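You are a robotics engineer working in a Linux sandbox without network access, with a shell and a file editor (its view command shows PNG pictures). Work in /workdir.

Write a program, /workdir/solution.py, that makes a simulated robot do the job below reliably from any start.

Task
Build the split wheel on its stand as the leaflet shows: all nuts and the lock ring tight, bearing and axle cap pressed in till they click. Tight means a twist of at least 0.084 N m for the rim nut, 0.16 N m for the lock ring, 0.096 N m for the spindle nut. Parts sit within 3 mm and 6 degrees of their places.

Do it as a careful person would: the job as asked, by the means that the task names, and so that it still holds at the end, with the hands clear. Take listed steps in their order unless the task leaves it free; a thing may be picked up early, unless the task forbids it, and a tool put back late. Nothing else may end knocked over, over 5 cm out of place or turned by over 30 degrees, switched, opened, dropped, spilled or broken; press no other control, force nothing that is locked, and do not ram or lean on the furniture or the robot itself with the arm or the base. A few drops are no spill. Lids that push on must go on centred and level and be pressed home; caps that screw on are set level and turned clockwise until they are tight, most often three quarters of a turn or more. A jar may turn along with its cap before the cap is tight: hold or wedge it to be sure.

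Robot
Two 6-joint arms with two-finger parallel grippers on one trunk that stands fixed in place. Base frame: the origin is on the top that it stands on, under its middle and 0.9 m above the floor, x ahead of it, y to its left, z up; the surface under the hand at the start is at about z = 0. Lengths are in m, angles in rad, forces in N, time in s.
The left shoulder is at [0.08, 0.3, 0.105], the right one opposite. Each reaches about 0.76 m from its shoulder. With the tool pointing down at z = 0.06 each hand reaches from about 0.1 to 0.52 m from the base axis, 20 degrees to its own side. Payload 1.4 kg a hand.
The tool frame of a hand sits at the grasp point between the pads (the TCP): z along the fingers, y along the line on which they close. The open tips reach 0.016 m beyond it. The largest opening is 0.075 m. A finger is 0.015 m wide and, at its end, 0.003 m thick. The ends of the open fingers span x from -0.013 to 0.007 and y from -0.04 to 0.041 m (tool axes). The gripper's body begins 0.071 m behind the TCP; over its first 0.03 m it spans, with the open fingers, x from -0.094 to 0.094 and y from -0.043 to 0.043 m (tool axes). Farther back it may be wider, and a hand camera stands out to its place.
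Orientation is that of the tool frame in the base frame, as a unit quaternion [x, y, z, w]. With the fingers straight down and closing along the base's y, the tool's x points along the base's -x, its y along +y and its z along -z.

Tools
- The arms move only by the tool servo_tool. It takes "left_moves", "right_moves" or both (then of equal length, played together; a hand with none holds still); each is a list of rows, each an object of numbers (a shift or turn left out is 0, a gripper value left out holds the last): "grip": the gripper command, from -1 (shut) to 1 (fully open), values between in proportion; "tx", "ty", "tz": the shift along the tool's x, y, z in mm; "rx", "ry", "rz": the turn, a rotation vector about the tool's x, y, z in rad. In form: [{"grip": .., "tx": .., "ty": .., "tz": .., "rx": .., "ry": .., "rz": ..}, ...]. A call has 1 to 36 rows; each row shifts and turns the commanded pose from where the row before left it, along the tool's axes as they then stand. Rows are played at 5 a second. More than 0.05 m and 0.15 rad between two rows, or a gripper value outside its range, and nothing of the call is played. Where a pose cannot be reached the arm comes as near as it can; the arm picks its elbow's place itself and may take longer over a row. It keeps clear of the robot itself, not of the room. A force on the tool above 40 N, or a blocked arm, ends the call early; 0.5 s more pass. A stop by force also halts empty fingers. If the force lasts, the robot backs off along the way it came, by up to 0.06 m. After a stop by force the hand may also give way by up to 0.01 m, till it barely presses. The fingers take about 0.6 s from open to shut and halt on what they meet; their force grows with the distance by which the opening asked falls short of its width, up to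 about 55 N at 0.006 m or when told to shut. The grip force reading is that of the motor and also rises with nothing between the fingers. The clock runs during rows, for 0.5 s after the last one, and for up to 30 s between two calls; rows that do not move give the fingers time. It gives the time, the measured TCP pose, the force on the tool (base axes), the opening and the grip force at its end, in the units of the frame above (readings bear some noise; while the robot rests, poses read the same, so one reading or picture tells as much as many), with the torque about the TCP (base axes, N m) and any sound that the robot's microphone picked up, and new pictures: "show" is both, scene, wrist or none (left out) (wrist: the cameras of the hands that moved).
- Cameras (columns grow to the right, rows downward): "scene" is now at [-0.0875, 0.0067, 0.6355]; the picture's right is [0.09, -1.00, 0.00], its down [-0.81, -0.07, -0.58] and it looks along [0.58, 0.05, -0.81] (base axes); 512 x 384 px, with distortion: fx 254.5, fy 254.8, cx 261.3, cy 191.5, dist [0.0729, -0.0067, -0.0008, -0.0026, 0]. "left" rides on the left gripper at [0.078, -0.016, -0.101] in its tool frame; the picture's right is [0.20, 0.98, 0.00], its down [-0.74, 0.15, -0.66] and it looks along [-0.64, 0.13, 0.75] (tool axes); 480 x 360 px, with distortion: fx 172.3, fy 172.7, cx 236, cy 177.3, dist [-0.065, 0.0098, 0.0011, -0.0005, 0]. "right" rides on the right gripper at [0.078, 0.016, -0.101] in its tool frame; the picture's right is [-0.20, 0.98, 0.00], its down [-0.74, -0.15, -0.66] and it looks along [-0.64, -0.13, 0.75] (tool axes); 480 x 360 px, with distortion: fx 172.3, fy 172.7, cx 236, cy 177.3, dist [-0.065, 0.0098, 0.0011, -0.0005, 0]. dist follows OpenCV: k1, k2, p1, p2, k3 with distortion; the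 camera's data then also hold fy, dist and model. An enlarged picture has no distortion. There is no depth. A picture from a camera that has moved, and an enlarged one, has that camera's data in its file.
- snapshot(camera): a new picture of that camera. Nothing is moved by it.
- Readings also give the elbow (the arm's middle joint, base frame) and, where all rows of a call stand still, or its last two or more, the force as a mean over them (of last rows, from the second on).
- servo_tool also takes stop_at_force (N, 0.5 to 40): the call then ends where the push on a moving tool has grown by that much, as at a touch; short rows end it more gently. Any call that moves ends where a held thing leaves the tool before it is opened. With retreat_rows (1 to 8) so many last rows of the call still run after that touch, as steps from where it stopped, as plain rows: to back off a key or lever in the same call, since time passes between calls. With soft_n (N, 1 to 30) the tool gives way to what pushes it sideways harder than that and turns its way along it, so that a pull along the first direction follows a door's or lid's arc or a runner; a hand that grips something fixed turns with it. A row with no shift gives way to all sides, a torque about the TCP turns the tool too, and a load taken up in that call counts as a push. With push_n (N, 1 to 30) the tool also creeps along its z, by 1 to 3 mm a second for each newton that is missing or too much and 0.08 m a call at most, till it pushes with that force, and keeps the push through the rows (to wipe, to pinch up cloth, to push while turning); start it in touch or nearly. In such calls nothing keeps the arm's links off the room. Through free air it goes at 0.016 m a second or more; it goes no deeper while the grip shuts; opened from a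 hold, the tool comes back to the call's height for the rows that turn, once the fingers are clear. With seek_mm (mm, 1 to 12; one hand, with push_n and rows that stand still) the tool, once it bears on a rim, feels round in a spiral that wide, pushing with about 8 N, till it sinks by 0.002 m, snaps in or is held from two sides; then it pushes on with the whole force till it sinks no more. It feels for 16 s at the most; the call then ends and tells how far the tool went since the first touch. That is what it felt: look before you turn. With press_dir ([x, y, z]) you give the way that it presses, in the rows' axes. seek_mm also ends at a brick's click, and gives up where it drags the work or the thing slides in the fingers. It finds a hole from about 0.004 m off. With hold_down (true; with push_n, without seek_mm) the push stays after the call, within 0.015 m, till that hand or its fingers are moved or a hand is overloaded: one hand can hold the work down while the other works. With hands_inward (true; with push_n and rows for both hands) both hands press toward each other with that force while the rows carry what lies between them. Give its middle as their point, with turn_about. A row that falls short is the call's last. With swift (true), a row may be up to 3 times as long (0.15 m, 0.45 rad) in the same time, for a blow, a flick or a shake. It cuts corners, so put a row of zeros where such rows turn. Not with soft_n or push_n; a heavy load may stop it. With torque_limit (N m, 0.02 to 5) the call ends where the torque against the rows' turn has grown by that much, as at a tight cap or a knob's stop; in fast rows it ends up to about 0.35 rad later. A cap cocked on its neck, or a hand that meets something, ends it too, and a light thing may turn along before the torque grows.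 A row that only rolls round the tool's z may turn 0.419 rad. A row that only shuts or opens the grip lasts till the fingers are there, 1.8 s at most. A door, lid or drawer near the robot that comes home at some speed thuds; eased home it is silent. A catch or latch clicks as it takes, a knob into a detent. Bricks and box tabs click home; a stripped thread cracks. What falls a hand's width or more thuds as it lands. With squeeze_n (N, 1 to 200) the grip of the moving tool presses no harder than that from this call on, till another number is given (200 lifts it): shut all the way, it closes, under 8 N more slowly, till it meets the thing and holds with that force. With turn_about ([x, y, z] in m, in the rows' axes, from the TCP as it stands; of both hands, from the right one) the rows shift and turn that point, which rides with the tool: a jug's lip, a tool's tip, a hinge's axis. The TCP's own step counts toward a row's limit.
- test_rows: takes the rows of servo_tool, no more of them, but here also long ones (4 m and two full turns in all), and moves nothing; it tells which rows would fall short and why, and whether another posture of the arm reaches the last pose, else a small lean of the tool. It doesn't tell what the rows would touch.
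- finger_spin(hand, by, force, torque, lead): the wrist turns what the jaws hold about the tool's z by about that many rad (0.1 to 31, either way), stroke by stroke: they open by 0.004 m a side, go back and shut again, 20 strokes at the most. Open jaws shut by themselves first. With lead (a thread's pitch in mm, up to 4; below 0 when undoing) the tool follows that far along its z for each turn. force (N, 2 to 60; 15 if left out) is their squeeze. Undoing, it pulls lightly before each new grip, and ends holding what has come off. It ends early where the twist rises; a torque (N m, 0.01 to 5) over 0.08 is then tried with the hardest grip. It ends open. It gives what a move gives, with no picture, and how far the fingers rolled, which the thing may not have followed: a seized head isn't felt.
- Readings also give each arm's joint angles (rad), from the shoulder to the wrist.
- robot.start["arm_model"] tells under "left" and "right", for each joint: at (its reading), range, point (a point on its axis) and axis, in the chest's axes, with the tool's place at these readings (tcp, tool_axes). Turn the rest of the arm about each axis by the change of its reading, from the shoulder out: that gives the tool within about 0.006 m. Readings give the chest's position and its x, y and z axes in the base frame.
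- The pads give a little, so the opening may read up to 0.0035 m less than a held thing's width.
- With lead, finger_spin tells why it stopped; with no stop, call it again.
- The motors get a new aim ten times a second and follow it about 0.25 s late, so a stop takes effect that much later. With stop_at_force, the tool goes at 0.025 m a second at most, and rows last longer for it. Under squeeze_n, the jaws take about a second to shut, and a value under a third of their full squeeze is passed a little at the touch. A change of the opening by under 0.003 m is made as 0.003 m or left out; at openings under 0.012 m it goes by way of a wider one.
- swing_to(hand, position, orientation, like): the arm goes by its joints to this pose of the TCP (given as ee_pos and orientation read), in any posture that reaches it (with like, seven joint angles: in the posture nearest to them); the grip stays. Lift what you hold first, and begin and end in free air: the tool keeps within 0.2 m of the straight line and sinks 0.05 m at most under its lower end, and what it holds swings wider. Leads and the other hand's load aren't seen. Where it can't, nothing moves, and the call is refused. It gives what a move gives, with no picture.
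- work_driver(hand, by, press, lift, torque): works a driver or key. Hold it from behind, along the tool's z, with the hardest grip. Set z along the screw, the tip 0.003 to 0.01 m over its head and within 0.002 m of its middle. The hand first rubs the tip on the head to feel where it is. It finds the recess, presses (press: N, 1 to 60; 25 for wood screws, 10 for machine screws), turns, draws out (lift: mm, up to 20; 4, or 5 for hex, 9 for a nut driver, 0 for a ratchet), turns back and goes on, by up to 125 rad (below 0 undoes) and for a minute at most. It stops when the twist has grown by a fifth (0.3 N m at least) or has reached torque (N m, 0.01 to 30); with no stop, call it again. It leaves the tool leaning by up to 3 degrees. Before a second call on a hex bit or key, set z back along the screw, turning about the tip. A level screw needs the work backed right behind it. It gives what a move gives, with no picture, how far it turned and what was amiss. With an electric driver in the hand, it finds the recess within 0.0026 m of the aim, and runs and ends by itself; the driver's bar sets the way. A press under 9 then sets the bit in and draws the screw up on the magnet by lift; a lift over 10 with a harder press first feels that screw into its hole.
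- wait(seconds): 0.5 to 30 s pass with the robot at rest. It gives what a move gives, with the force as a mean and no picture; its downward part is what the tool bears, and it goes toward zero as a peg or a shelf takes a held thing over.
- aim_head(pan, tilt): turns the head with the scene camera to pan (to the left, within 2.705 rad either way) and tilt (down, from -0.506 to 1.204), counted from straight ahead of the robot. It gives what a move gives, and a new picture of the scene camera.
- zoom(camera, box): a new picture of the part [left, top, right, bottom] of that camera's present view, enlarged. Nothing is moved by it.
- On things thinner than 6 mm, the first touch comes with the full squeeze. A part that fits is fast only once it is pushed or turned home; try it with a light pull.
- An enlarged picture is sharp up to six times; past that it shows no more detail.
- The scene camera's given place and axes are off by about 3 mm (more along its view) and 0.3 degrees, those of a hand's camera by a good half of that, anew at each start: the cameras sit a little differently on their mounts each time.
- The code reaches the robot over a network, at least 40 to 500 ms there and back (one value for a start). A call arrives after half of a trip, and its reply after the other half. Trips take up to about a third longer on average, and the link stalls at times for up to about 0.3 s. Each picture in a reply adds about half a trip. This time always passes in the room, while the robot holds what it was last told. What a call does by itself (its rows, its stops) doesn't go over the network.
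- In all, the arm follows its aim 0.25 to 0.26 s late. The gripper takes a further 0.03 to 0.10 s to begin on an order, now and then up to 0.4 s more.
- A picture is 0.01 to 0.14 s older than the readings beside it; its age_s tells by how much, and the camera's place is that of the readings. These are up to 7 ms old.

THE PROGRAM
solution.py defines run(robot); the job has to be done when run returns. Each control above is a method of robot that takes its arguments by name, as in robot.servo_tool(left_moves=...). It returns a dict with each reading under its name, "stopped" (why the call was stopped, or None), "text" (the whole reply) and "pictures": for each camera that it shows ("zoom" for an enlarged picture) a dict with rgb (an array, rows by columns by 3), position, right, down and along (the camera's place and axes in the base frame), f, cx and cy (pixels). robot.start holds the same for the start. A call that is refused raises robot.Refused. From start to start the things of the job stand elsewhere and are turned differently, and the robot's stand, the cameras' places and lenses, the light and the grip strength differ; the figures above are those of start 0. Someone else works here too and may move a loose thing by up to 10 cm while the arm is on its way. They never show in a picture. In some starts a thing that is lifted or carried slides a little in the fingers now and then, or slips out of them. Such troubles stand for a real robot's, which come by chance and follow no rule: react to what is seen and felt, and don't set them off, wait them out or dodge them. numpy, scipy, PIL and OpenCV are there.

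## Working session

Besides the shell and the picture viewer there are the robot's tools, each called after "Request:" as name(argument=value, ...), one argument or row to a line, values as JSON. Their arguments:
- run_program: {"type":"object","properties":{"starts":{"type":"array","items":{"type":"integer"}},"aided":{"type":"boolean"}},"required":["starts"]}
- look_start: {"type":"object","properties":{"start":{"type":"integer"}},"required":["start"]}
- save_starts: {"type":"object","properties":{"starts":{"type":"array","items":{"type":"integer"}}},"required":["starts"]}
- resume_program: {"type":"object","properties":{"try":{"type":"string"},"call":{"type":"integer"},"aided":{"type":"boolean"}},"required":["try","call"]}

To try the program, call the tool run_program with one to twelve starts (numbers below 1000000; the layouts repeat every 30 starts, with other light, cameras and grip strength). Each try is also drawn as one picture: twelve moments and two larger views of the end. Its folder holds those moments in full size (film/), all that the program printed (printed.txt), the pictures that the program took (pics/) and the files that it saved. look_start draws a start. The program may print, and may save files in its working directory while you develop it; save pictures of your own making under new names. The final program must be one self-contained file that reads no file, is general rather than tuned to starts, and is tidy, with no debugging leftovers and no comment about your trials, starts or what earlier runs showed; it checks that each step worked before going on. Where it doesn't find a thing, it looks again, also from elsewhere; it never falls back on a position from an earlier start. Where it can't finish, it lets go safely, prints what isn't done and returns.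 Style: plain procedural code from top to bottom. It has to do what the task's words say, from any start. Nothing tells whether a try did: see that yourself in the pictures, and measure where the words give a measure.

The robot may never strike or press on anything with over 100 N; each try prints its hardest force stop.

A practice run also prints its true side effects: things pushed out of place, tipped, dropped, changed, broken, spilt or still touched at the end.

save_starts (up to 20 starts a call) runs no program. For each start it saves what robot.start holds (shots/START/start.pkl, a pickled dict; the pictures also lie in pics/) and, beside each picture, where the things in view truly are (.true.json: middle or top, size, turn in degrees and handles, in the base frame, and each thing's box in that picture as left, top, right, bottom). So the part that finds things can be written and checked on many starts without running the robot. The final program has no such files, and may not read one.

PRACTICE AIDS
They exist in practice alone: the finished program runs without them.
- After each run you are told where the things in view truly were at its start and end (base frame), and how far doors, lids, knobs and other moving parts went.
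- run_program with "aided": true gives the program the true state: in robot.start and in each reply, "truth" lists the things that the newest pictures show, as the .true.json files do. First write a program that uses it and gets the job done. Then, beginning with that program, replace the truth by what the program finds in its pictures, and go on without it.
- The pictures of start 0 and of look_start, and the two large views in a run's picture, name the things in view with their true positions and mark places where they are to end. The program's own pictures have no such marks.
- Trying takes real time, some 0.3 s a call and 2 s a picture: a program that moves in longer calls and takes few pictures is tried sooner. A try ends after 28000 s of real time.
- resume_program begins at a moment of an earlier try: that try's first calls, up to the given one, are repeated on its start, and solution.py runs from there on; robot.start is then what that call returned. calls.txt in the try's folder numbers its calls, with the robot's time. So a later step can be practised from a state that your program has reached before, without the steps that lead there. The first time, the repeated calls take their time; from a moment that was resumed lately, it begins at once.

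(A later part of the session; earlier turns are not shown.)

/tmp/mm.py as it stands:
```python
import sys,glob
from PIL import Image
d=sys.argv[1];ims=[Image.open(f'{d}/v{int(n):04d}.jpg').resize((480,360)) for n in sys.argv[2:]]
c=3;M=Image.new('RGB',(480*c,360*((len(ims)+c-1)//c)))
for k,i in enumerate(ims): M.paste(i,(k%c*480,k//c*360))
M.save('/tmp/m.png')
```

Request:
run_program(
  starts=[0,1,2,3,6,7],
  aided=true,
)

```text
start 0: the program ran to its end; ended at 507 s after 185 calls; force stops 0; side effects: none; picture: runs/024_start0/film.png
truly, at the start (base frame, m): solid tyre middle [0.324, 0.294, 0.028], turned -90.0 degrees; outer rim middle [0.352, -0.178, 0.019], turned -90.0 degrees; rim washer middle [0.272, 0.422, 0.019], turned -90.0 degrees; rim washer middle [0.312, 0.422, 0.019], turned -90.0 degrees; rim washer middle [0.352, 0.422, 0.019], turned -90.0 degrees; disc spacer middle [0.244, -0.01, 0.013], turned -90.0 degrees; brake rotor middle [0.262, -0.279, 0.024], turned -90.0 degrees; spacer tube middle [0.24, -0.158, 0.028], turned -90.0 degrees; axle spacer middle [0.308, -0.07, 0.014], turned -90.0 degrees; wide washer middle [0.23, 0.176, 0.02], turned -90.0 degrees; rim nut middle [0.36, -0.018, 0.014], turned -90.0 degrees; rim nut middle [0.36, -0.062, 0.014], turned -90.0 degrees; rim nut middle [0.402, -0.018, 0.014], turned -90.0 degrees; rim nut middle [0.402, -0.062, 0.014], turned -90.0 degrees; lock ring middle [0.244, -0.08, 0.014], turned -90.0 degrees; hub bearing middle [0.308, -0.022, 0.013], turned -90.0 degrees
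truly, at the end (base frame, m): solid tyre middle [0.313, 0.092, 0.047], turned -86.0 degrees; outer rim middle [0.352, -0.178, 0.019], turned -90.0 degrees; rim washer middle [0.272, 0.422, 0.019], turned -90.0 degrees; rim washer middle [0.312, 0.422, 0.019], turned -90.0 degrees; rim washer middle [0.352, 0.422, 0.019], turned -90.0 degrees; disc spacer middle [0.244, -0.01, 0.013], turned -90.0 degrees; brake rotor middle [0.262, -0.279, 0.024], turned -90.0 degrees; spacer tube middle [0.24, -0.158, 0.028], turned -90.0 degrees; axle spacer middle [0.212, 0.062, 0.014], turned -132.0 degrees; wide washer middle [0.23, 0.176, 0.02], turned -90.0 degrees; rim nut middle [0.36, -0.062, 0.014], turned -90.0 degrees; rim nut middle [0.402, -0.018, 0.014], turned -90.0 degrees; rim nut middle [0.402, -0.062, 0.014], turned -90.0 degrees; lock ring middle [0.244, -0.08, 0.014], turned -90.0 degrees; hub bearing middle [0.308, -0.022, 0.013], turned -90.0 degrees; spindle nut middle [0.234, 0.384, 0.014], turned 60.0 degrees
131 EXP failed rim nut the rim nut is nowhere to be seen
184 EXP failed axle spacer the axle spacer is nowhere to be seen
end 185 506.7

start 1: the program ran to its end; ended at 484 s after 182 calls; force stops 0; side effects: none; picture: runs/024_start1/film.png
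truly, at the start (base frame, m): solid tyre middle [0.324, 0.294, 0.028], turned -90.0 degrees; outer rim middle [0.352, -0.178, 0.019], turned -90.0 degrees; rim washer middle [0.272, 0.422, 0.019], turned -90.0 degrees; rim washer middle [0.312, 0.422, 0.019], turned -90.0 degrees; rim washer middle [0.352, 0.422, 0.019], turned -90.0 degrees; disc spacer middle [0.244, -0.01, 0.013], turned -90.0 degrees; brake rotor middle [0.262, -0.279, 0.024], turned -90.0 degrees; spacer tube middle [0.24, -0.158, 0.028], turned -90.0 degrees; axle spacer middle [0.308, -0.07, 0.014], turned -90.0 degrees; wide washer middle [0.23, 0.176, 0.02], turned -90.0 degrees; rim nut middle [0.36, -0.018, 0.014], turned -90.0 degrees; rim nut middle [0.36, -0.062, 0.014], turned -90.0 degrees; rim nut middle [0.402, -0.018, 0.014], turned -90.0 degrees; rim nut middle [0.402, -0.062, 0.014], turned -90.0 degrees; lock ring middle [0.244, -0.08, 0.014], turned -90.0 degrees; hub bearing middle [0.308, -0.022, 0.013], turned -90.0 degrees
truly, at the end (base frame, m): solid tyre middle [0.314, 0.093, 0.047], turned -86.0 degrees; outer rim middle [0.352, -0.178, 0.019], turned -90.0 degrees; rim washer middle [0.272, 0.422, 0.019], turned -90.0 degrees; rim washer middle [0.312, 0.422, 0.019], turned -90.0 degrees; rim washer middle [0.352, 0.422, 0.019], turned -90.0 degrees; disc spacer middle [0.244, -0.01, 0.013], turned -90.0 degrees; brake rotor middle [0.262, -0.279, 0.024], turned -90.0 degrees; spacer tube middle [0.24, -0.158, 0.028], turned -90.0 degrees; axle spacer middle [0.308, -0.07, 0.014], turned -90.0 degrees; wide washer middle [0.23, 0.176, 0.02], turned -90.0 degrees; rim nut middle [0.315, 0.226, 0.014], turned 15.0 degrees; rim nut middle [0.402, -0.018, 0.014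], turned -90.0 degrees; lock ring middle [0.244, -0.08, 0.014], turned -90.0 degrees; hub bearing middle [0.257, 0.22, 0.013], turned 20.0 degrees; spindle nut middle [0.233, 0.383, 0.014], turned 60.0 degrees; axle cap middle [0.402, 0.186, 0.016], turned -90.0 degrees
151 EXP failed rim nut the rim nut is nowhere to be seen
181 EXP freed hub bearing
end 182 483.5

start 2: the program ran to its end; ended at 533 s after 232 calls; force stops 0; side effects: none; picture: runs/024_start2/film.png
truly, at the start (base frame, m): solid tyre middle [0.324, 0.294, 0.028], turned -90.0 degrees; outer rim middle [0.352, -0.178, 0.019], turned -90.0 degrees; rim washer middle [0.272, 0.422, 0.019], turned -90.0 degrees; rim washer middle [0.312, 0.422, 0.019], turned -90.0 degrees; rim washer middle [0.352, 0.422, 0.019], turned -90.0 degrees; rim washer middle [0.392, 0.422, 0.019], turned -90.0 degrees; disc spacer middle [0.244, -0.01, 0.013], turned -90.0 degrees; brake rotor middle [0.262, -0.279, 0.024], turned -90.0 degrees; spacer tube middle [0.24, -0.158, 0.028], turned -90.0 degrees; axle spacer middle [0.308, -0.07, 0.014], turned -90.0 degrees; wide washer middle [0.23, 0.176, 0.02], turned -90.0 degrees; rim nut middle [0.36, -0.062, 0.014], turned -90.0 degrees; rim nut middle [0.402, -0.018, 0.014], turned -90.0 degrees; rim nut middle [0.402, -0.062, 0.014], turned -90.0 degrees; lock ring middle [0.244, -0.08, 0.014], turned -90.0 degrees; hub bearing middle [0.308, -0.022, 0.013], turned -90.0 degrees
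truly, at the end (base frame, m): solid tyre middle [0.314, 0.092, 0.047], turned -121.0 degrees; outer rim middle [0.352, -0.178, 0.019], turned -90.0 degrees; rim washer middle [0.272, 0.422, 0.019], turned -90.0 degrees; rim washer middle [0.312, 0.422, 0.019], turned -90.0 degrees; rim washer middle [0.352, 0.422, 0.019], turned -90.0 degrees; rim washer middle [0.392, 0.422, 0.019], turned -90.0 degrees; disc spacer middle [0.244, -0.01, 0.013], turned -90.0 degrees; brake rotor middle [0.262, -0.279, 0.024], turned -90.0 degrees; spacer tube middle [0.24, -0.158, 0.028], turned -90.0 degrees; axle spacer middle [0.308, -0.07, 0.014], turned -90.0 degrees; wide washer middle [0.256, 0.219, 0.011], turned -81.0 degrees; rim nut middle [0.311, 0.227, 0.014], turned 15.0 degrees; rim nut middle [0.402, -0.018, 0.014], turned -90.0 degrees; rim nut middle [0.373, -0.002, 0.014], turned 88.0 degrees; lock ring middle [0.244, -0.08, 0.014], turned -90.0 degrees; hub bearing middle [0.308, -0.022, 0.013], turned -90.0 degrees
204 EXP failed rim nut the rim nut is nowhere to be seen
solution.py:1673: RuntimeWarning: divide by zero encountered in divide
  return turns, np.tile(np.abs(leans) @ [2, 4, 0], 12) + 30 * MM / (left + right)
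231 EXP freed wide washer
end 232 533.1

start 3: the program ran to its end; ended at 290 s after 137 calls; force stops 0; side effects: none; picture: runs/024_start3/film.png
truly, at the start (base frame, m): solid tyre middle [0.324, 0.294, 0.028], turned -90.0 degrees; outer rim middle [0.352, -0.178, 0.019], turned -90.0 degrees; rim washer middle [0.272, 0.422, 0.019], turned -90.0 degrees; rim washer middle [0.312, 0.422, 0.019], turned -90.0 degrees; rim washer middle [0.352, 0.422, 0.019], turned -90.0 degrees; disc spacer middle [0.244, -0.01, 0.013], turned -90.0 degrees; brake rotor middle [0.262, -0.279, 0.024], turned -90.0 degrees; spacer tube middle [0.24, -0.158, 0.028], turned -90.0 degrees; axle spacer middle [0.308, -0.07, 0.014], turned -90.0 degrees; wide washer middle [0.23, 0.176, 0.02], turned -90.0 degrees; rim nut middle [0.36, -0.062, 0.014], turned -90.0 degrees; rim nut middle [0.402, -0.018, 0.014], turned -90.0 degrees; rim nut middle [0.402, -0.062, 0.014], turned -90.0 degrees; lock ring middle [0.244, -0.08, 0.014], turned -90.0 degrees; hub bearing middle [0.308, -0.022, 0.013], turned -90.0 degrees; spindle nut middle [0.219, 0.114, 0.014], turned -90.0 degrees
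truly, at the end (base frame, m): solid tyre middle [0.315, 0.092, 0.047], turned -86.0 degrees; outer rim middle [0.352, -0.178, 0.019], turned -90.0 degrees; rim washer middle [0.272, 0.422, 0.019], turned -90.0 degrees; rim washer middle [0.312, 0.422, 0.019], turned -90.0 degrees; rim washer middle [0.352, 0.422, 0.019], turned -90.0 degrees; disc spacer middle [0.244, -0.01, 0.013], turned -90.0 degrees; brake rotor middle [0.262, -0.279, 0.024], turned -90.0 degrees; spacer tube middle [0.24, -0.158, 0.028], turned -90.0 degrees; axle spacer middle [0.308, -0.07, 0.014], turned -90.0 degrees; wide washer middle [0.23, 0.176, 0.02], turned -90.0 degrees; rim nut middle [0.31, 0.227, 0.014], turned 15.0 degrees; rim nut middle [0.402, -0.018, 0.014], turned -90.0 degrees; lock ring middle [0.244, -0.08, 0.014], turned -90.0 degrees; hub bearing middle [0.308, -0.022, 0.013], turned -90.0 degrees; spindle nut middle [0.257, 0.216, 0.014], turned -75.0 degrees; axle cap middle [0.402, 0.186, 0.016], turned -90.0 degrees
113 EXP freed rim nut
136 EXP freed spindle nut
end 137 289.8

start 6: the program ran to its end; ended at 391 s after 181 calls; force stops 0; side effects: none; picture: runs/024_start6/film.png
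truly, at the start (base frame, m): solid tyre middle [0.324, 0.294, 0.028], turned -90.0 degrees; outer rim middle [0.352, -0.178, 0.019], turned -90.0 degrees; rim washer middle [0.272, 0.422, 0.019], turned -90.0 degrees; rim washer middle [0.312, 0.422, 0.019], turned -90.0 degrees; rim washer middle [0.352, 0.422, 0.019], turned -90.0 degrees; rim washer middle [0.392, 0.422, 0.019], turned -90.0 degrees; disc spacer middle [0.244, -0.01, 0.013], turned -90.0 degrees; brake rotor middle [0.262, -0.279, 0.024], turned -90.0 degrees; spacer tube middle [0.24, -0.158, 0.028], turned -90.0 degrees; axle spacer middle [0.308, -0.07, 0.014], turned -90.0 degrees; wide washer middle [0.23, 0.176, 0.02], turned -90.0 degrees; rim nut middle [0.36, -0.018, 0.014], turned -90.0 degrees; rim nut middle [0.36, -0.062, 0.014], turned -90.0 degrees; rim nut middle [0.402, -0.018, 0.014], turned -90.0 degrees; rim nut middle [0.402, -0.062, 0.014], turned -90.0 degrees; lock ring middle [0.244, -0.08, 0.014], turned -90.0 degrees
truly, at the end (base frame, m): solid tyre middle [0.314, 0.092, 0.047], turned -149.0 degrees; outer rim middle [0.352, -0.178, 0.019], turned -90.0 degrees; rim washer middle [0.272, 0.422, 0.019], turned -90.0 degrees; rim washer middle [0.312, 0.422, 0.019], turned -90.0 degrees; rim washer middle [0.352, 0.422, 0.019], turned -90.0 degrees; rim washer middle [0.392, 0.422, 0.019], turned -90.0 degrees; disc spacer middle [0.244, -0.01, 0.013], turned -90.0 degrees; brake rotor middle [0.262, -0.279, 0.024], turned -90.0 degrees; spacer tube middle [0.24, -0.158, 0.028], turned -90.0 degrees; axle spacer middle [0.308, -0.07, 0.014], turned -90.0 degrees; wide washer middle [0.23, 0.176, 0.02], turned -90.0 degrees; rim nut middle [0.322, 0.228, 0.014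], turned 15.0 degrees; rim nut middle [0.274, 0.219, 0.014], turned 28.0 degrees; rim nut middle [0.402, -0.062, 0.014], turned -90.0 degrees; lock ring middle [0.244, -0.08, 0.014], turned -90.0 degrees; hub bearing middle [0.308, -0.022, 0.013], turned -90.0 degrees
148 EXP freed rim nut
180 EXP freed axle cap
end 181 390.9

start 7: the program ran to its end; ended at 572 s after 188 calls; force stops 0; side effects: none; picture: runs/024_start7/film.png
truly, at the start (base frame, m): solid tyre middle [0.324, 0.294, 0.028], turned -90.0 degrees; outer rim middle [0.352, -0.178, 0.019], turned -90.0 degrees; rim washer middle [0.272, 0.422, 0.019], turned -90.0 degrees; rim washer middle [0.312, 0.422, 0.019], turned -90.0 degrees; rim washer middle [0.352, 0.422, 0.019], turned -90.0 degrees; rim washer middle [0.392, 0.422, 0.019], turned -90.0 degrees; disc spacer middle [0.244, -0.01, 0.013], turned -90.0 degrees; brake rotor middle [0.262, -0.279, 0.024], turned -90.0 degrees; spacer tube middle [0.24, -0.158, 0.028], turned -90.0 degrees; axle spacer middle [0.308, -0.07, 0.014], turned -90.0 degrees; wide washer middle [0.23, 0.176, 0.02], turned -90.0 degrees; rim nut middle [0.36, -0.018, 0.014], turned -90.0 degrees; rim nut middle [0.36, -0.062, 0.014], turned -90.0 degrees; rim nut middle [0.402, -0.018, 0.014], turned -90.0 degrees; rim nut middle [0.402, -0.062, 0.014], turned -90.0 degrees; lock ring middle [0.244, -0.08, 0.014], turned -90.0 degrees
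truly, at the end (base frame, m): solid tyre middle [0.314, 0.092, 0.047], turned -119.0 degrees; outer rim middle [0.352, -0.178, 0.019], turned -90.0 degrees; rim washer middle [0.272, 0.422, 0.019], turned -90.0 degrees; rim washer middle [0.312, 0.422, 0.019], turned -90.0 degrees; rim washer middle [0.352, 0.422, 0.019], turned -90.0 degrees; rim washer middle [0.392, 0.422, 0.019], turned -90.0 degrees; disc spacer middle [0.26, 0.235, 0.013], turned -1.0 degrees; brake rotor middle [0.262, -0.279, 0.024], turned -90.0 degrees; spacer tube middle [0.24, -0.158, 0.028], turned -90.0 degrees; axle spacer middle [0.308, -0.07, 0.014], turned -90.0 degrees; wide washer middle [0.23, 0.176, 0.02], turned -90.0 degrees; rim nut middle [0.316, 0.226, 0.014], turned 15.0 degrees; rim nut middle [0.36, -0.062, 0.014], turned -90.0 degrees; rim nut middle [0.402, -0.018, 0.014], turned -90.0 degrees; rim nut middle [0.35, 0.011, 0.014], turned -53.0 degrees; lock ring middle [0.244, -0.08, 0.014], turned -90.0 degrees
171 EXP failed rim nut the rim nut is nowhere to be seen
187 EXP freed disc spacer
end 188 571.3
```

```bash
cd /workdir; for s in 0 1 2 7; do echo "=== $s"; awk '/CHECKPOINT tyre/{f=1} f' runs/024_start$s/log.txt | grep -E "PRINT [ET]|=plan_nudge|find |CHECKPOINT|RESULT|force|=plan_lift" | cut -c1-190 | head -48; done
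```

```text
=== 0
  60  114.4 CHECKPOINT tyre
  81  148.7 RESULT tyre [-0.24 -0.01 0.02 -0.33 0.09 -0.09] TRUTH [313.0 92.0 47.0] t0 y-86.0
  81  148.7 CHECKPOINT rim nut
  81  148.7  =plan_lift rim nut -> None  
  81  148.7   =plan_lift rim nut -> None  
  81  148.7   =plan_lift rim nut -> None  
  81  148.7   =plan_lift rim nut -> plan left cost 11.6 pitch 0  1.0s
  81  148.7   =plan_lift rim nut -> plan left cost 1.0 pitch 0  
  81  148.7   =plan_lift rim nut -> plan left cost 5.6 pitch 0  
  81  148.7   =plan_lift rim nut -> plan left cost 6.1 pitch 10  
  81  148.7   =plan_lift rim nut -> plan left cost 6.4 pitch 10  
  81  148.7   =plan_lift rim nut -> plan left cost 6.5 pitch 10  
  81  148.7   =plan_lift rim nut -> plan left cost 13.7 pitch 0  
  81  148.7   =plan_lift rim nut -> plan left cost 19.8 pitch 10  
  81  148.7   =plan_lift rim nut -> None  
  81  148.7  =plan_nudge rim nut -> nudge right [339.2 1.3 26.0] yaw -11 lean 47 by [23.2 6.2 0.00] frees 0 blind 0 cost 35.7  23.4s
 100  209.7  find rim nut [376.6 17.2 9.0] yaw 17 lean 0 TRUTH [377.0 14.0 14.0] t0 y-74.0 0.4s
 100  209.7  =plan_lift rim nut -> None  
 100  209.7   =plan_lift rim nut -> None  
 100  209.7   =plan_lift rim nut -> plan left cost 17.1 pitch 10  
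 100  209.7   =plan_lift rim nut -> plan left cost 7.2 pitch 10  
 100  209.7   =plan_lift rim nut -> plan left cost 4.1 pitch 0  
 100  209.7   =plan_lift rim nut -> plan left cost 10.4 pitch 10  
 100  209.7   =plan_lift rim nut -> plan left cost 21.1 pitch 10  
 100  209.7   =plan_lift rim nut -> plan left cost 19.5 pitch 10  1.5s
 100  209.7   =plan_lift rim nut -> plan left cost 20.7 pitch 10  1.4s
 100  209.7   =plan_lift rim nut -> None  1.4s
 100  209.7   =plan_lift rim nut -> None  1.3s
 100  209.7  =plan_nudge rim nut -> None  23.8s
 100  209.7 PRINT Trouble with the rim nut: it can't be reached.
 114  244.1  find rim nut False 3.5s
 116  257.1  find rim nut [376.8 17.6 9.0] yaw 16 lean 0 TRUTH [377.0 14.0 14.0] t0 y-74.0 0.5s
 116  257.1  =plan_lift rim nut -> None  
 116  257.1   =plan_lift rim nut -> None  
 116  257.1   =plan_lift rim nut -> plan left cost 17.0 pitch 10  
 116  257.1   =plan_lift rim nut -> plan left cost 6.1 pitch 10  
 116  257.1   =plan_lift rim nut -> plan left cost 2.8 pitch 0  
 116  257.1   =plan_lift rim nut -> plan left cost 10.2 pitch 10  
 116  257.1   =plan_lift rim nut -> plan left cost 20.1 pitch 10  
 116  257.1   =plan_lift rim nut -> plan left cost 18.2 pitch 10  
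 116  257.1   =plan_lift rim nut -> plan left cost 18.3 pitch 10  
 116  257.1   =plan_lift rim nut -> plan left cost 20.6 pitch 10  
 116  257.1   =plan_lift rim nut -> None  
 116  257.1  =plan_nudge rim nut -> None  20.2s
 116  257.1 PRINT Trouble with the rim nut: it can't be reached.
 119  281.5  find rim nut [376.7 17.6 9.0] yaw 20 lean 0 TRUTH [377.0 14.0 14.0] t0 y-74.0 2.1s
 119  281.5  =plan_lift rim nut -> None  
 119  281.5   =plan_lift rim nut -> None  
=== 1
  71  129.0 CHECKPOINT tyre
  98  172.4 RESULT tyre [-0.31 0.57 0.62 -0.26 0.02 -0.26] TRUTH [314.0 93.0 47.0] t0 y-86.0
  98  172.4 CHECKPOINT rim nut
  98  172.4  =plan_lift rim nut -> None  
  98  172.4   =plan_lift rim nut -> None  
  98  172.4   =plan_lift rim nut -> None  
  98  172.4   =plan_lift rim nut -> plan right cost 3.5 pitch 0  
  98  172.4   =plan_lift rim nut -> plan left cost 15.4 pitch 10  
  98  172.4   =plan_lift rim nut -> plan left cost 13.5 pitch 10  
  98  172.4   =plan_lift rim nut -> plan left cost 12.7 pitch 10  
  98  172.4   =plan_lift rim nut -> plan left cost 14.2 pitch 10  
  98  172.4   =plan_lift rim nut -> None  
  98  172.4  =plan_nudge rim nut -> nudge right [354.5 3.7 27.9] yaw -10 lean 38 by [18.4 4.9 0.00] frees 0 blind 0 cost 36.0  17.5s
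  98  172.4  =plan_lift rim nut -> plan left cost 1.9 pitch 0  
 112  221.1  =plan_lift rim nut -> None  
 112  221.1   =plan_lift rim nut -> None  
 112  221.1   =plan_lift rim nut -> plan left cost 0.8 pitch 0  
 112  221.1   =plan_lift rim nut -> plan left cost 1.0 pitch 0  
 112  221.1   =plan_lift rim nut -> plan left cost 1.3 pitch 0  
 112  221.1   =plan_lift rim nut -> plan right cost 20.4 pitch 35  
 112  221.1   =plan_lift rim nut -> plan left cost 13.2 pitch 10  
 112  221.1   =plan_lift rim nut -> plan left cost 12.7 pitch 10  
 112  221.1   =plan_lift rim nut -> plan left cost 14.2 pitch 10  
 112  221.1   =plan_lift rim nut -> None  
 112  221.1  =plan_nudge rim nut -> None  19.3s
 112  221.1 PRINT Trouble with the rim nut: it can't be reached.
 115  243.9  find rim nut False 2.2s
 127  251.6  find rim nut False 3.1s
 129  263.4  find rim nut [376.2 14.5 9.0] yaw -28 lean 0 TRUTH [376.0 13.0 14.0] t0 y-59.0 0.4s
 129  263.4  =plan_lift rim nut -> None  
 129  263.4   =plan_lift rim nut -> None  
 129  263.4   =plan_lift rim nut -> plan left cost 0.8 pitch 0  1.1s
 129  263.4   =plan_lift rim nut -> plan left cost 1.0 pitch 0  
 129  263.4   =plan_lift rim nut -> plan left cost 1.7 pitch 0  
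 129  263.4   =plan_lift rim nut -> plan left cost 14.9 pitch 10  
 129  263.4   =plan_lift rim nut -> plan left cost 13.3 pitch 10  
 129  263.4   =plan_lift rim nut -> plan left cost 14.2 pitch 10  
 129  263.4   =plan_lift rim nut -> None  
 129  263.4   =plan_lift rim nut -> None  
 129  263.4  =plan_nudge rim nut -> None  14.9s
 129  263.4 PRINT Trouble with the rim nut: it can't be reached.
 132  282.5  find rim nut [376.0 14.5 9.0] yaw -28 lean 0 TRUTH [376.0 13.0 14.0] t0 y-59.0 0.4s
 132  282.5  =plan_lift rim nut -> None  
 132  282.5   =plan_lift rim nut -> None  
 132  282.5   =plan_lift rim nut -> plan left cost 0.8 pitch 0  
 132  282.5   =plan_lift rim nut -> plan left cost 1.0 pitch 0  
 132  282.5   =plan_lift rim nut -> plan left cost 1.6 pitch 0  
 132  282.5   =plan_lift rim nut -> plan left cost 14.8 pitch 10  
=== 2
  75  157.1 CHECKPOINT tyre
  96  194.9 RESULT tyre [0.46 0.13 0.66 -0.04 0.19 -30.1] TRUTH [314.0 92.0 47.0] t0 y-121.0
  96  194.9 CHECKPOINT rim nut
  96  194.9  =plan_lift rim nut -> None  
  96  194.9   =plan_lift rim nut -> plan left cost 14.8 pitch 0  
  96  194.9   =plan_lift rim nut -> None  
  96  194.9   =plan_lift rim nut -> None  
  96  194.9   =plan_lift rim nut -> None  
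  96  194.9   =plan_lift rim nut -> None  
  96  194.9   =plan_lift rim nut -> plan left cost 6.5 pitch 10  
  96  194.9   =plan_lift rim nut -> plan left cost 2.0 pitch 0  
  96  194.9   =plan_lift rim nut -> plan left cost 3.8 pitch 0  
  96  194.9   =plan_lift rim nut -> plan right cost 22.4 pitch 10  
  96  194.9   =plan_lift rim nut -> None  
  96  194.9   =plan_lift rim nut -> plan right cost 26.1 pitch 42  
  96  194.9   =plan_lift rim nut -> plan right cost 16.8 pitch 20  
  96  194.9  =plan_nudge rim nut -> nudge right [314.2 -1.0 23.5] yaw -28 lean 57 by [49.0 0.00 0.00] frees 1 blind 0 cost 13.1  14.2s
 106  234.1  find rim nut [381.2 2.6 9.0] yaw -4 lean 0 TRUTH [378.0 3.0 14.0] t0 y86.0 0.3s
 106  234.1  =plan_lift rim nut -> None  
 106  234.1  =plan_nudge rim nut -> None  
 106  234.1  =plan_lift rim nut -> plan left cost 3.7 pitch 0  
 123  276.4  =plan_lift rim nut -> plan left cost 14.8 pitch 0  
 125  283.7 PRINT Trouble with the rim nut: it is not where it was.
 139  295.7  find rim nut [381.9 3.0 9.0] yaw -2 lean 0 TRUTH [378.0 3.0 14.0] t0 y86.0 0.6s
 139  295.7  =plan_lift rim nut -> None  
 139  295.7   =plan_lift rim nut -> plan left cost 6.9 pitch 10  
 139  295.7   =plan_lift rim nut -> plan left cost 1.4 pitch 0  
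 139  295.7   =plan_lift rim nut -> plan left cost 1.4 pitch 0  
 139  295.7  =plan_nudge rim nut -> nudge left [400.4 21.5 28.7] yaw -135 lean 15 by [-20.5 -20.5 0.00] frees 1 blind 0 cost 13.3  3.6s
 148  327.0  find rim nut [376.5 -2.7 9.0] yaw -2 lean 0 TRUTH [373.0 -2.0 14.0] t0 y88.0 0.3s
 148  327.0  =plan_lift rim nut -> plan left cost 12.3 pitch 0  1.0s
 152  338.0 PRINT Trouble with the rim nut: it is not where it was.
 166  351.2  find rim nut [376.8 -2.7 9.0] yaw -1 lean 0 TRUTH [373.0 -2.0 14.0] t0 y88.0 0.8s
 166  351.2  =plan_lift rim nut -> plan left cost 13.0 pitch 0  
 168  365.1 PRINT Trouble with the rim nut: it is not where it was.
 171  369.1  find rim nut [376.8 -2.6 9.0] yaw -2 lean 0 TRUTH [373.0 -2.0 14.0] t0 y88.0 2.7s
 171  369.1  =plan_lift rim nut -> plan left cost 12.2 pitch 0  1.0s
 175  380.0 PRINT Trouble with the rim nut: it is not where it was.
 179  389.7  find rim nut [376.8 -2.7 9.0] yaw -2 lean 0 TRUTH [373.0 -2.0 14.0] t0 y88.0 0.5s
 179  389.7  =plan_lift rim nut -> plan left cost 12.6 pitch 0  
 183  401.0 PRINT Trouble with the rim nut: it is not where it was.
 186  405.7  find rim nut False 1.8s
 188  411.8  find rim nut [380.9 -10.3 15.8] yaw 81 lean 94 TRUTH [373.0 -2.0 14.0] t0 y88.0 2.4s
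 188  411.8  =plan_lift rim nut -> plan right cost 23.2 pitch 136  
 191  427.1 PRINT Trouble with the rim nut: it is not where it was.
 194  431.0  find rim nut [376.8 -2.9 9.0] yaw 1 lean 0 TRUTH [373.0 -2.0 14.0] t0 y88.0 2.0s
 194  431.0  =plan_lift rim nut -> plan left cost 15.1 pitch 0  
 199  450.9 PRINT Trouble with the rim nut: it is not where it was.
=== 7
  92  190.1 CHECKPOINT tyre
 119  240.7 RESULT tyre [0.10 0.29 0.27 -0.29 0.04 -30.2] TRUTH [314.0 93.0 47.0] t0 y-119.0
 119  240.7 CHECKPOINT rim nut
 119  240.7  =plan_lift rim nut -> None  
 119  240.7   =plan_lift rim nut -> plan left cost 9.8 pitch 10  
 119  240.7   =plan_lift rim nut -> None  
 119  240.7   =plan_lift rim nut -> None  
 119  240.7   =plan_lift rim nut -> plan left cost 1.6 pitch 0  
 119  240.7   =plan_lift rim nut -> plan left cost 1.9 pitch 0  
 119  240.7   =plan_lift rim nut -> plan left cost 6.3 pitch 10  
 119  240.7   =plan_lift rim nut -> None  
 119  240.7   =plan_lift rim nut -> None  
 119  240.7   =plan_lift rim nut -> plan right cost 21.3 pitch 10  
 119  240.7  =plan_nudge rim nut -> nudge left [307.3 -4.6 27.9] yaw -25 lean 38 by [54.0 0.00 0.00] frees 1 blind 0 cost 13.5  10.4s
 126  268.5  find rim nut [350.1 12.6 9.0] yaw -22 lean 0 TRUTH [350.0 11.0 14.0] t0 y-53.0 0.3s
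 126  268.5  =plan_lift rim nut -> None  
 126  268.5   =plan_lift rim nut -> None  
 126  268.5   =plan_lift rim nut -> None  
 126  268.5   =plan_lift rim nut -> None  
 126  268.5   =plan_lift rim nut -> None  
 126  268.5   =plan_lift rim nut -> None  
 126  268.5   =plan_lift rim nut -> None  
 126  268.5   =plan_lift rim nut -> plan left cost 1.2 pitch 0  
 126  268.5   =plan_lift rim nut -> plan right cost 25.9 pitch 42  
 126  268.5   =plan_lift rim nut -> plan right cost 15.7 pitch 20  
 126  268.5   =plan_lift rim nut -> plan right cost 14.8 pitch 20  
 126  268.5   =plan_lift rim nut -> plan left cost 14.1 pitch 0  1.0s
 126  268.5   =plan_lift rim nut -> plan right cost 25.1 pitch 42  
 126  268.5   =plan_lift rim nut -> plan left cost 14.2 pitch 0  
 126  268.5  =plan_nudge rim nut -> None  27.2s
 126  268.5  =plan_lift rim nut -> plan left cost 2.1 pitch 0  
 140  328.0  =plan_lift rim nut -> None  
 140  328.0   =plan_lift rim nut -> None  1.1s
 140  328.0   =plan_lift rim nut -> None  
 140  328.0   =plan_lift rim nut -> None  
 140  328.0   =plan_lift rim nut -> None  
 140  328.0   =plan_lift rim nut -> plan right cost 21.1 pitch 35  
 140  328.0   =plan_lift rim nut -> plan right cost 9.4 pitch 10  
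 140  328.0   =plan_lift rim nut -> plan left cost 1.8 pitch 0  
 140  328.0   =plan_lift rim nut -> plan left cost 6.7 pitch 10  
 140  328.0   =plan_lift rim nut -> plan left cost 6.9 pitch 10  
 140  328.0   =plan_lift rim nut -> plan right cost 8.7 pitch 10  
 140  328.0   =plan_lift rim nut -> plan right cost 10.9 pitch 10  
 140  328.0   =plan_lift rim nut -> None  
 140  328.0  =plan_nudge rim nut -> None  25.4s
 140  328.0 PRINT Trouble with the rim nut: it can't be reached.
 154  363.2  find rim nut False 3.3s
 156  379.6  find rim nut [350.0 12.8 9.0] yaw -19 lean 0 TRUTH [350.0 11.0 14.0] t0 y-53.0 0.4s
```

```bash
cd /workdir; sed -n 330,345p src/a_head.py; python3 /tmp/mm.py runs/024_start2 125 152 168 175 183 199; awk '/CHECKPOINT axle spacer/{n++} n==2' runs/024_start0/log.txt | grep -E "PRINT [ET]|=plan_nudge|find |CHECKPOINT|RESULT|force|^.{13}=plan_lift" | cut -c1-190 | head -30
```

```text
    return np.vstack(points), np.vstack(tangents)


def finger_back(z):
    """The tool x of a finger's sloping edge at the tool z."""
    return np.interp(z, np.array([-60, -40, -20, 0, 16]) * MM, np.array([-94, -62, -41, -20, -5]) * MM)


def finger_thickness(z):
    return np.interp(z, np.array([-60, -20, 16]) * MM, np.array([27, 10, 3]) * MM)


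def finger_ends(width):
    return np.array([(x * MM, side * (width / 2 + 1.5 * MM), TIP) for x in (7, -5) for side in (1, -1)])


 131  355.0 CHECKPOINT axle spacer
 131  355.0  =plan_lift axle spacer -> None  
 131  355.0  =plan_nudge axle spacer -> nudge right [239.1 27.4 24.9] yaw -45 lean 48 by [-20.5 20.5 0.00] frees 1 blind 0 cost 9.7  16.9s
 140  391.9  find axle spacer [211.6 64.1 9.0] yaw -0 lean 0 TRUTH [212.0 62.0 14.0] t0 y-132.0 0.3s
 140  391.9  =plan_lift axle spacer -> plan left cost 12.7 pitch 0  
 143  407.8 PRINT Trouble with the axle spacer: it is not where it was.
 157  420.9  find axle spacer [211.7 64.5 9.0] yaw -0 lean 0 TRUTH [212.0 62.0 14.0] t0 y-132.0 0.6s
 157  420.9  =plan_lift axle spacer -> plan left cost 11.8 pitch 0  
 159  434.6 PRINT Trouble with the axle spacer: it is not where it was.
 162  437.9  find axle spacer False 2.9s
 165  451.7  find axle spacer [211.7 64.5 9.0] yaw -0 lean 0 TRUTH [212.0 62.0 14.0] t0 y-132.0 0.2s
 165  451.7  =plan_lift axle spacer -> plan left cost 11.8 pitch 0  
 168  462.9 PRINT Trouble with the axle spacer: it is not where it was.
 171  466.4  find axle spacer False 1.9s
 173  472.1  find axle spacer [211.1 62.8 18.0] yaw 62 lean 90 TRUTH [212.0 62.0 14.0] t0 y-132.0 0.9s
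 173  472.1  =plan_lift axle spacer -> None  
 173  472.1  =plan_nudge axle spacer -> nudge left [213.6 86.4 28.7] yaw 180 lean 12 by [-0.00 -29.0 0.00] frees 1 blind 0 cost 10.6  4.4s
 175  482.0 PRINT Trouble with the axle spacer: it is not where it was.
 178  485.2  find axle spacer [211.9 64.2 9.0] yaw -0 lean 0 TRUTH [212.0 62.0 14.0] t0 y-132.0 2.2s
 178  485.2  =plan_lift axle spacer -> plan left cost 11.8 pitch 0  
 180  491.5 PRINT Trouble with the axle spacer: it is not where it was.
 184  501.8 PRINT EXP failed axle spacer the axle spacer is nowhere to be seen
```

View /tmp/m.png

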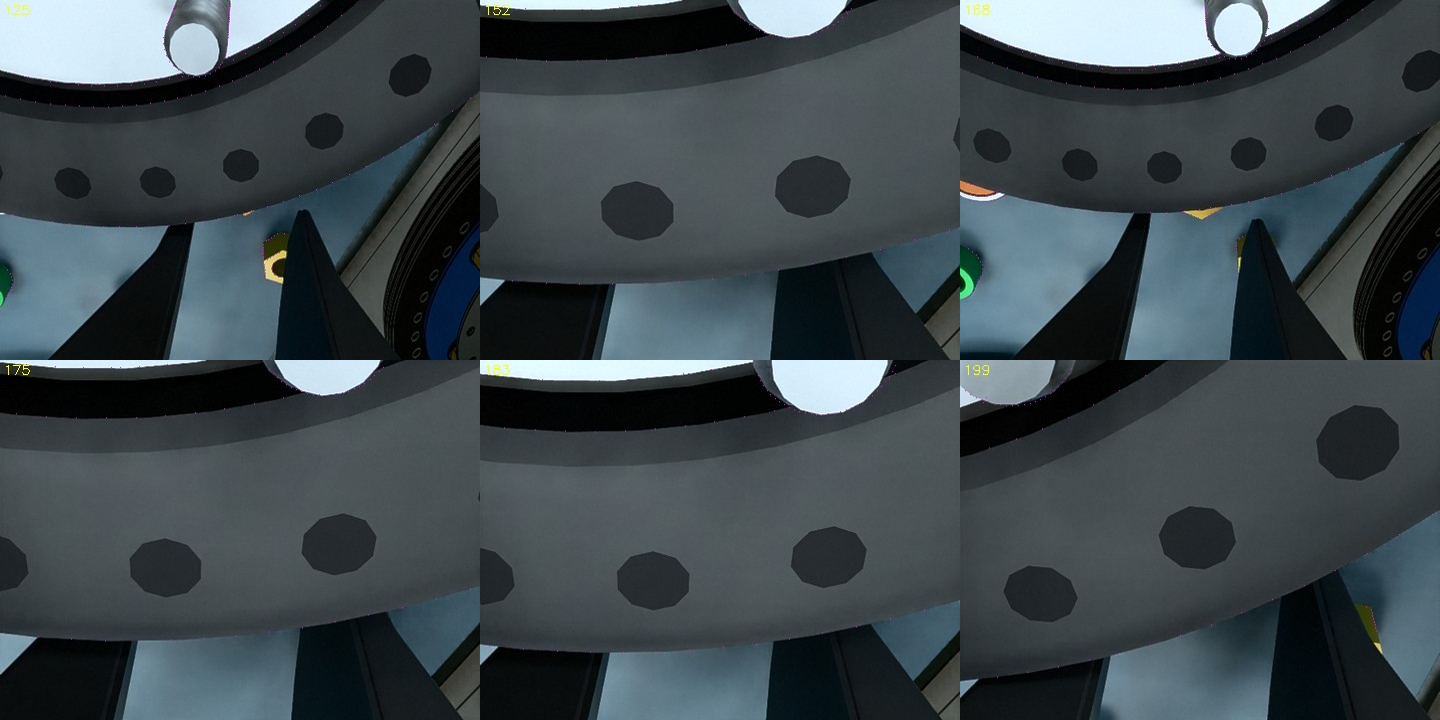

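```bash
cd /workdir; ls; wc -l src/*.py; cat mk.sh; cat ed.py
```

```text
an.py
ba.py
col.py
cov.py
cov2.py
cov3.py
cov4.py
dev.py
devtail.py
dv.py
ed.py
exp1.py
exp2.py
exp3.py
exp4.py
exp5.py
exp6.py
exp7.py
exp8.py
final_v1.py
final_v2.py
fnd.py
kin.py
mk.sh
mock.py
mont.py
pics
rs.py
runs
shots
solution.py
src
src_v1
src_v2
src_v3
src_v4
src_v5
src_v6
src_v7
src_v8
src_v9
srv.py
start0
stress.py
t1.py
t2.py
t3.py
t4.py
t5.py
t6.py
trk.py
tw.py
   381 src/a_head.py
   250 src/b_vision.py
   152 src/c_arm.py
   132 src/d_look.py
   258 src/e_move.py
   288 src/f_survey.py
   299 src/g_plan.py
   266 src/h_work.py
   129 src/i_fasten.py
   156 src/j_main.py
  2311 total
#!/bin/bash
# usage: mk.sh [files...]  -> solution.py = src/*.py + files
cd /workdir && cat src/*.py "$@" > solution.py && python3 -m py_compile solution.py && rm -rf __pycache__ && wc -l solution.py
def sub(path,old,new,count=1):
    s=open(path).read()
    assert s.count(old)>=1,(path,old)
    assert count!=1 or s.count(old)==1,(path,old,s.count(old))
    open(path,'w').write(s.replace(old,new))
A,B,C,D,E,F,G,H,I,J=['/workdir/src/'+n for n in 'a_head.py b_vision.py c_arm.py d_look.py e_move.py f_survey.py g_plan.py h_work.py i_fasten.py j_main.py'.split()]
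```

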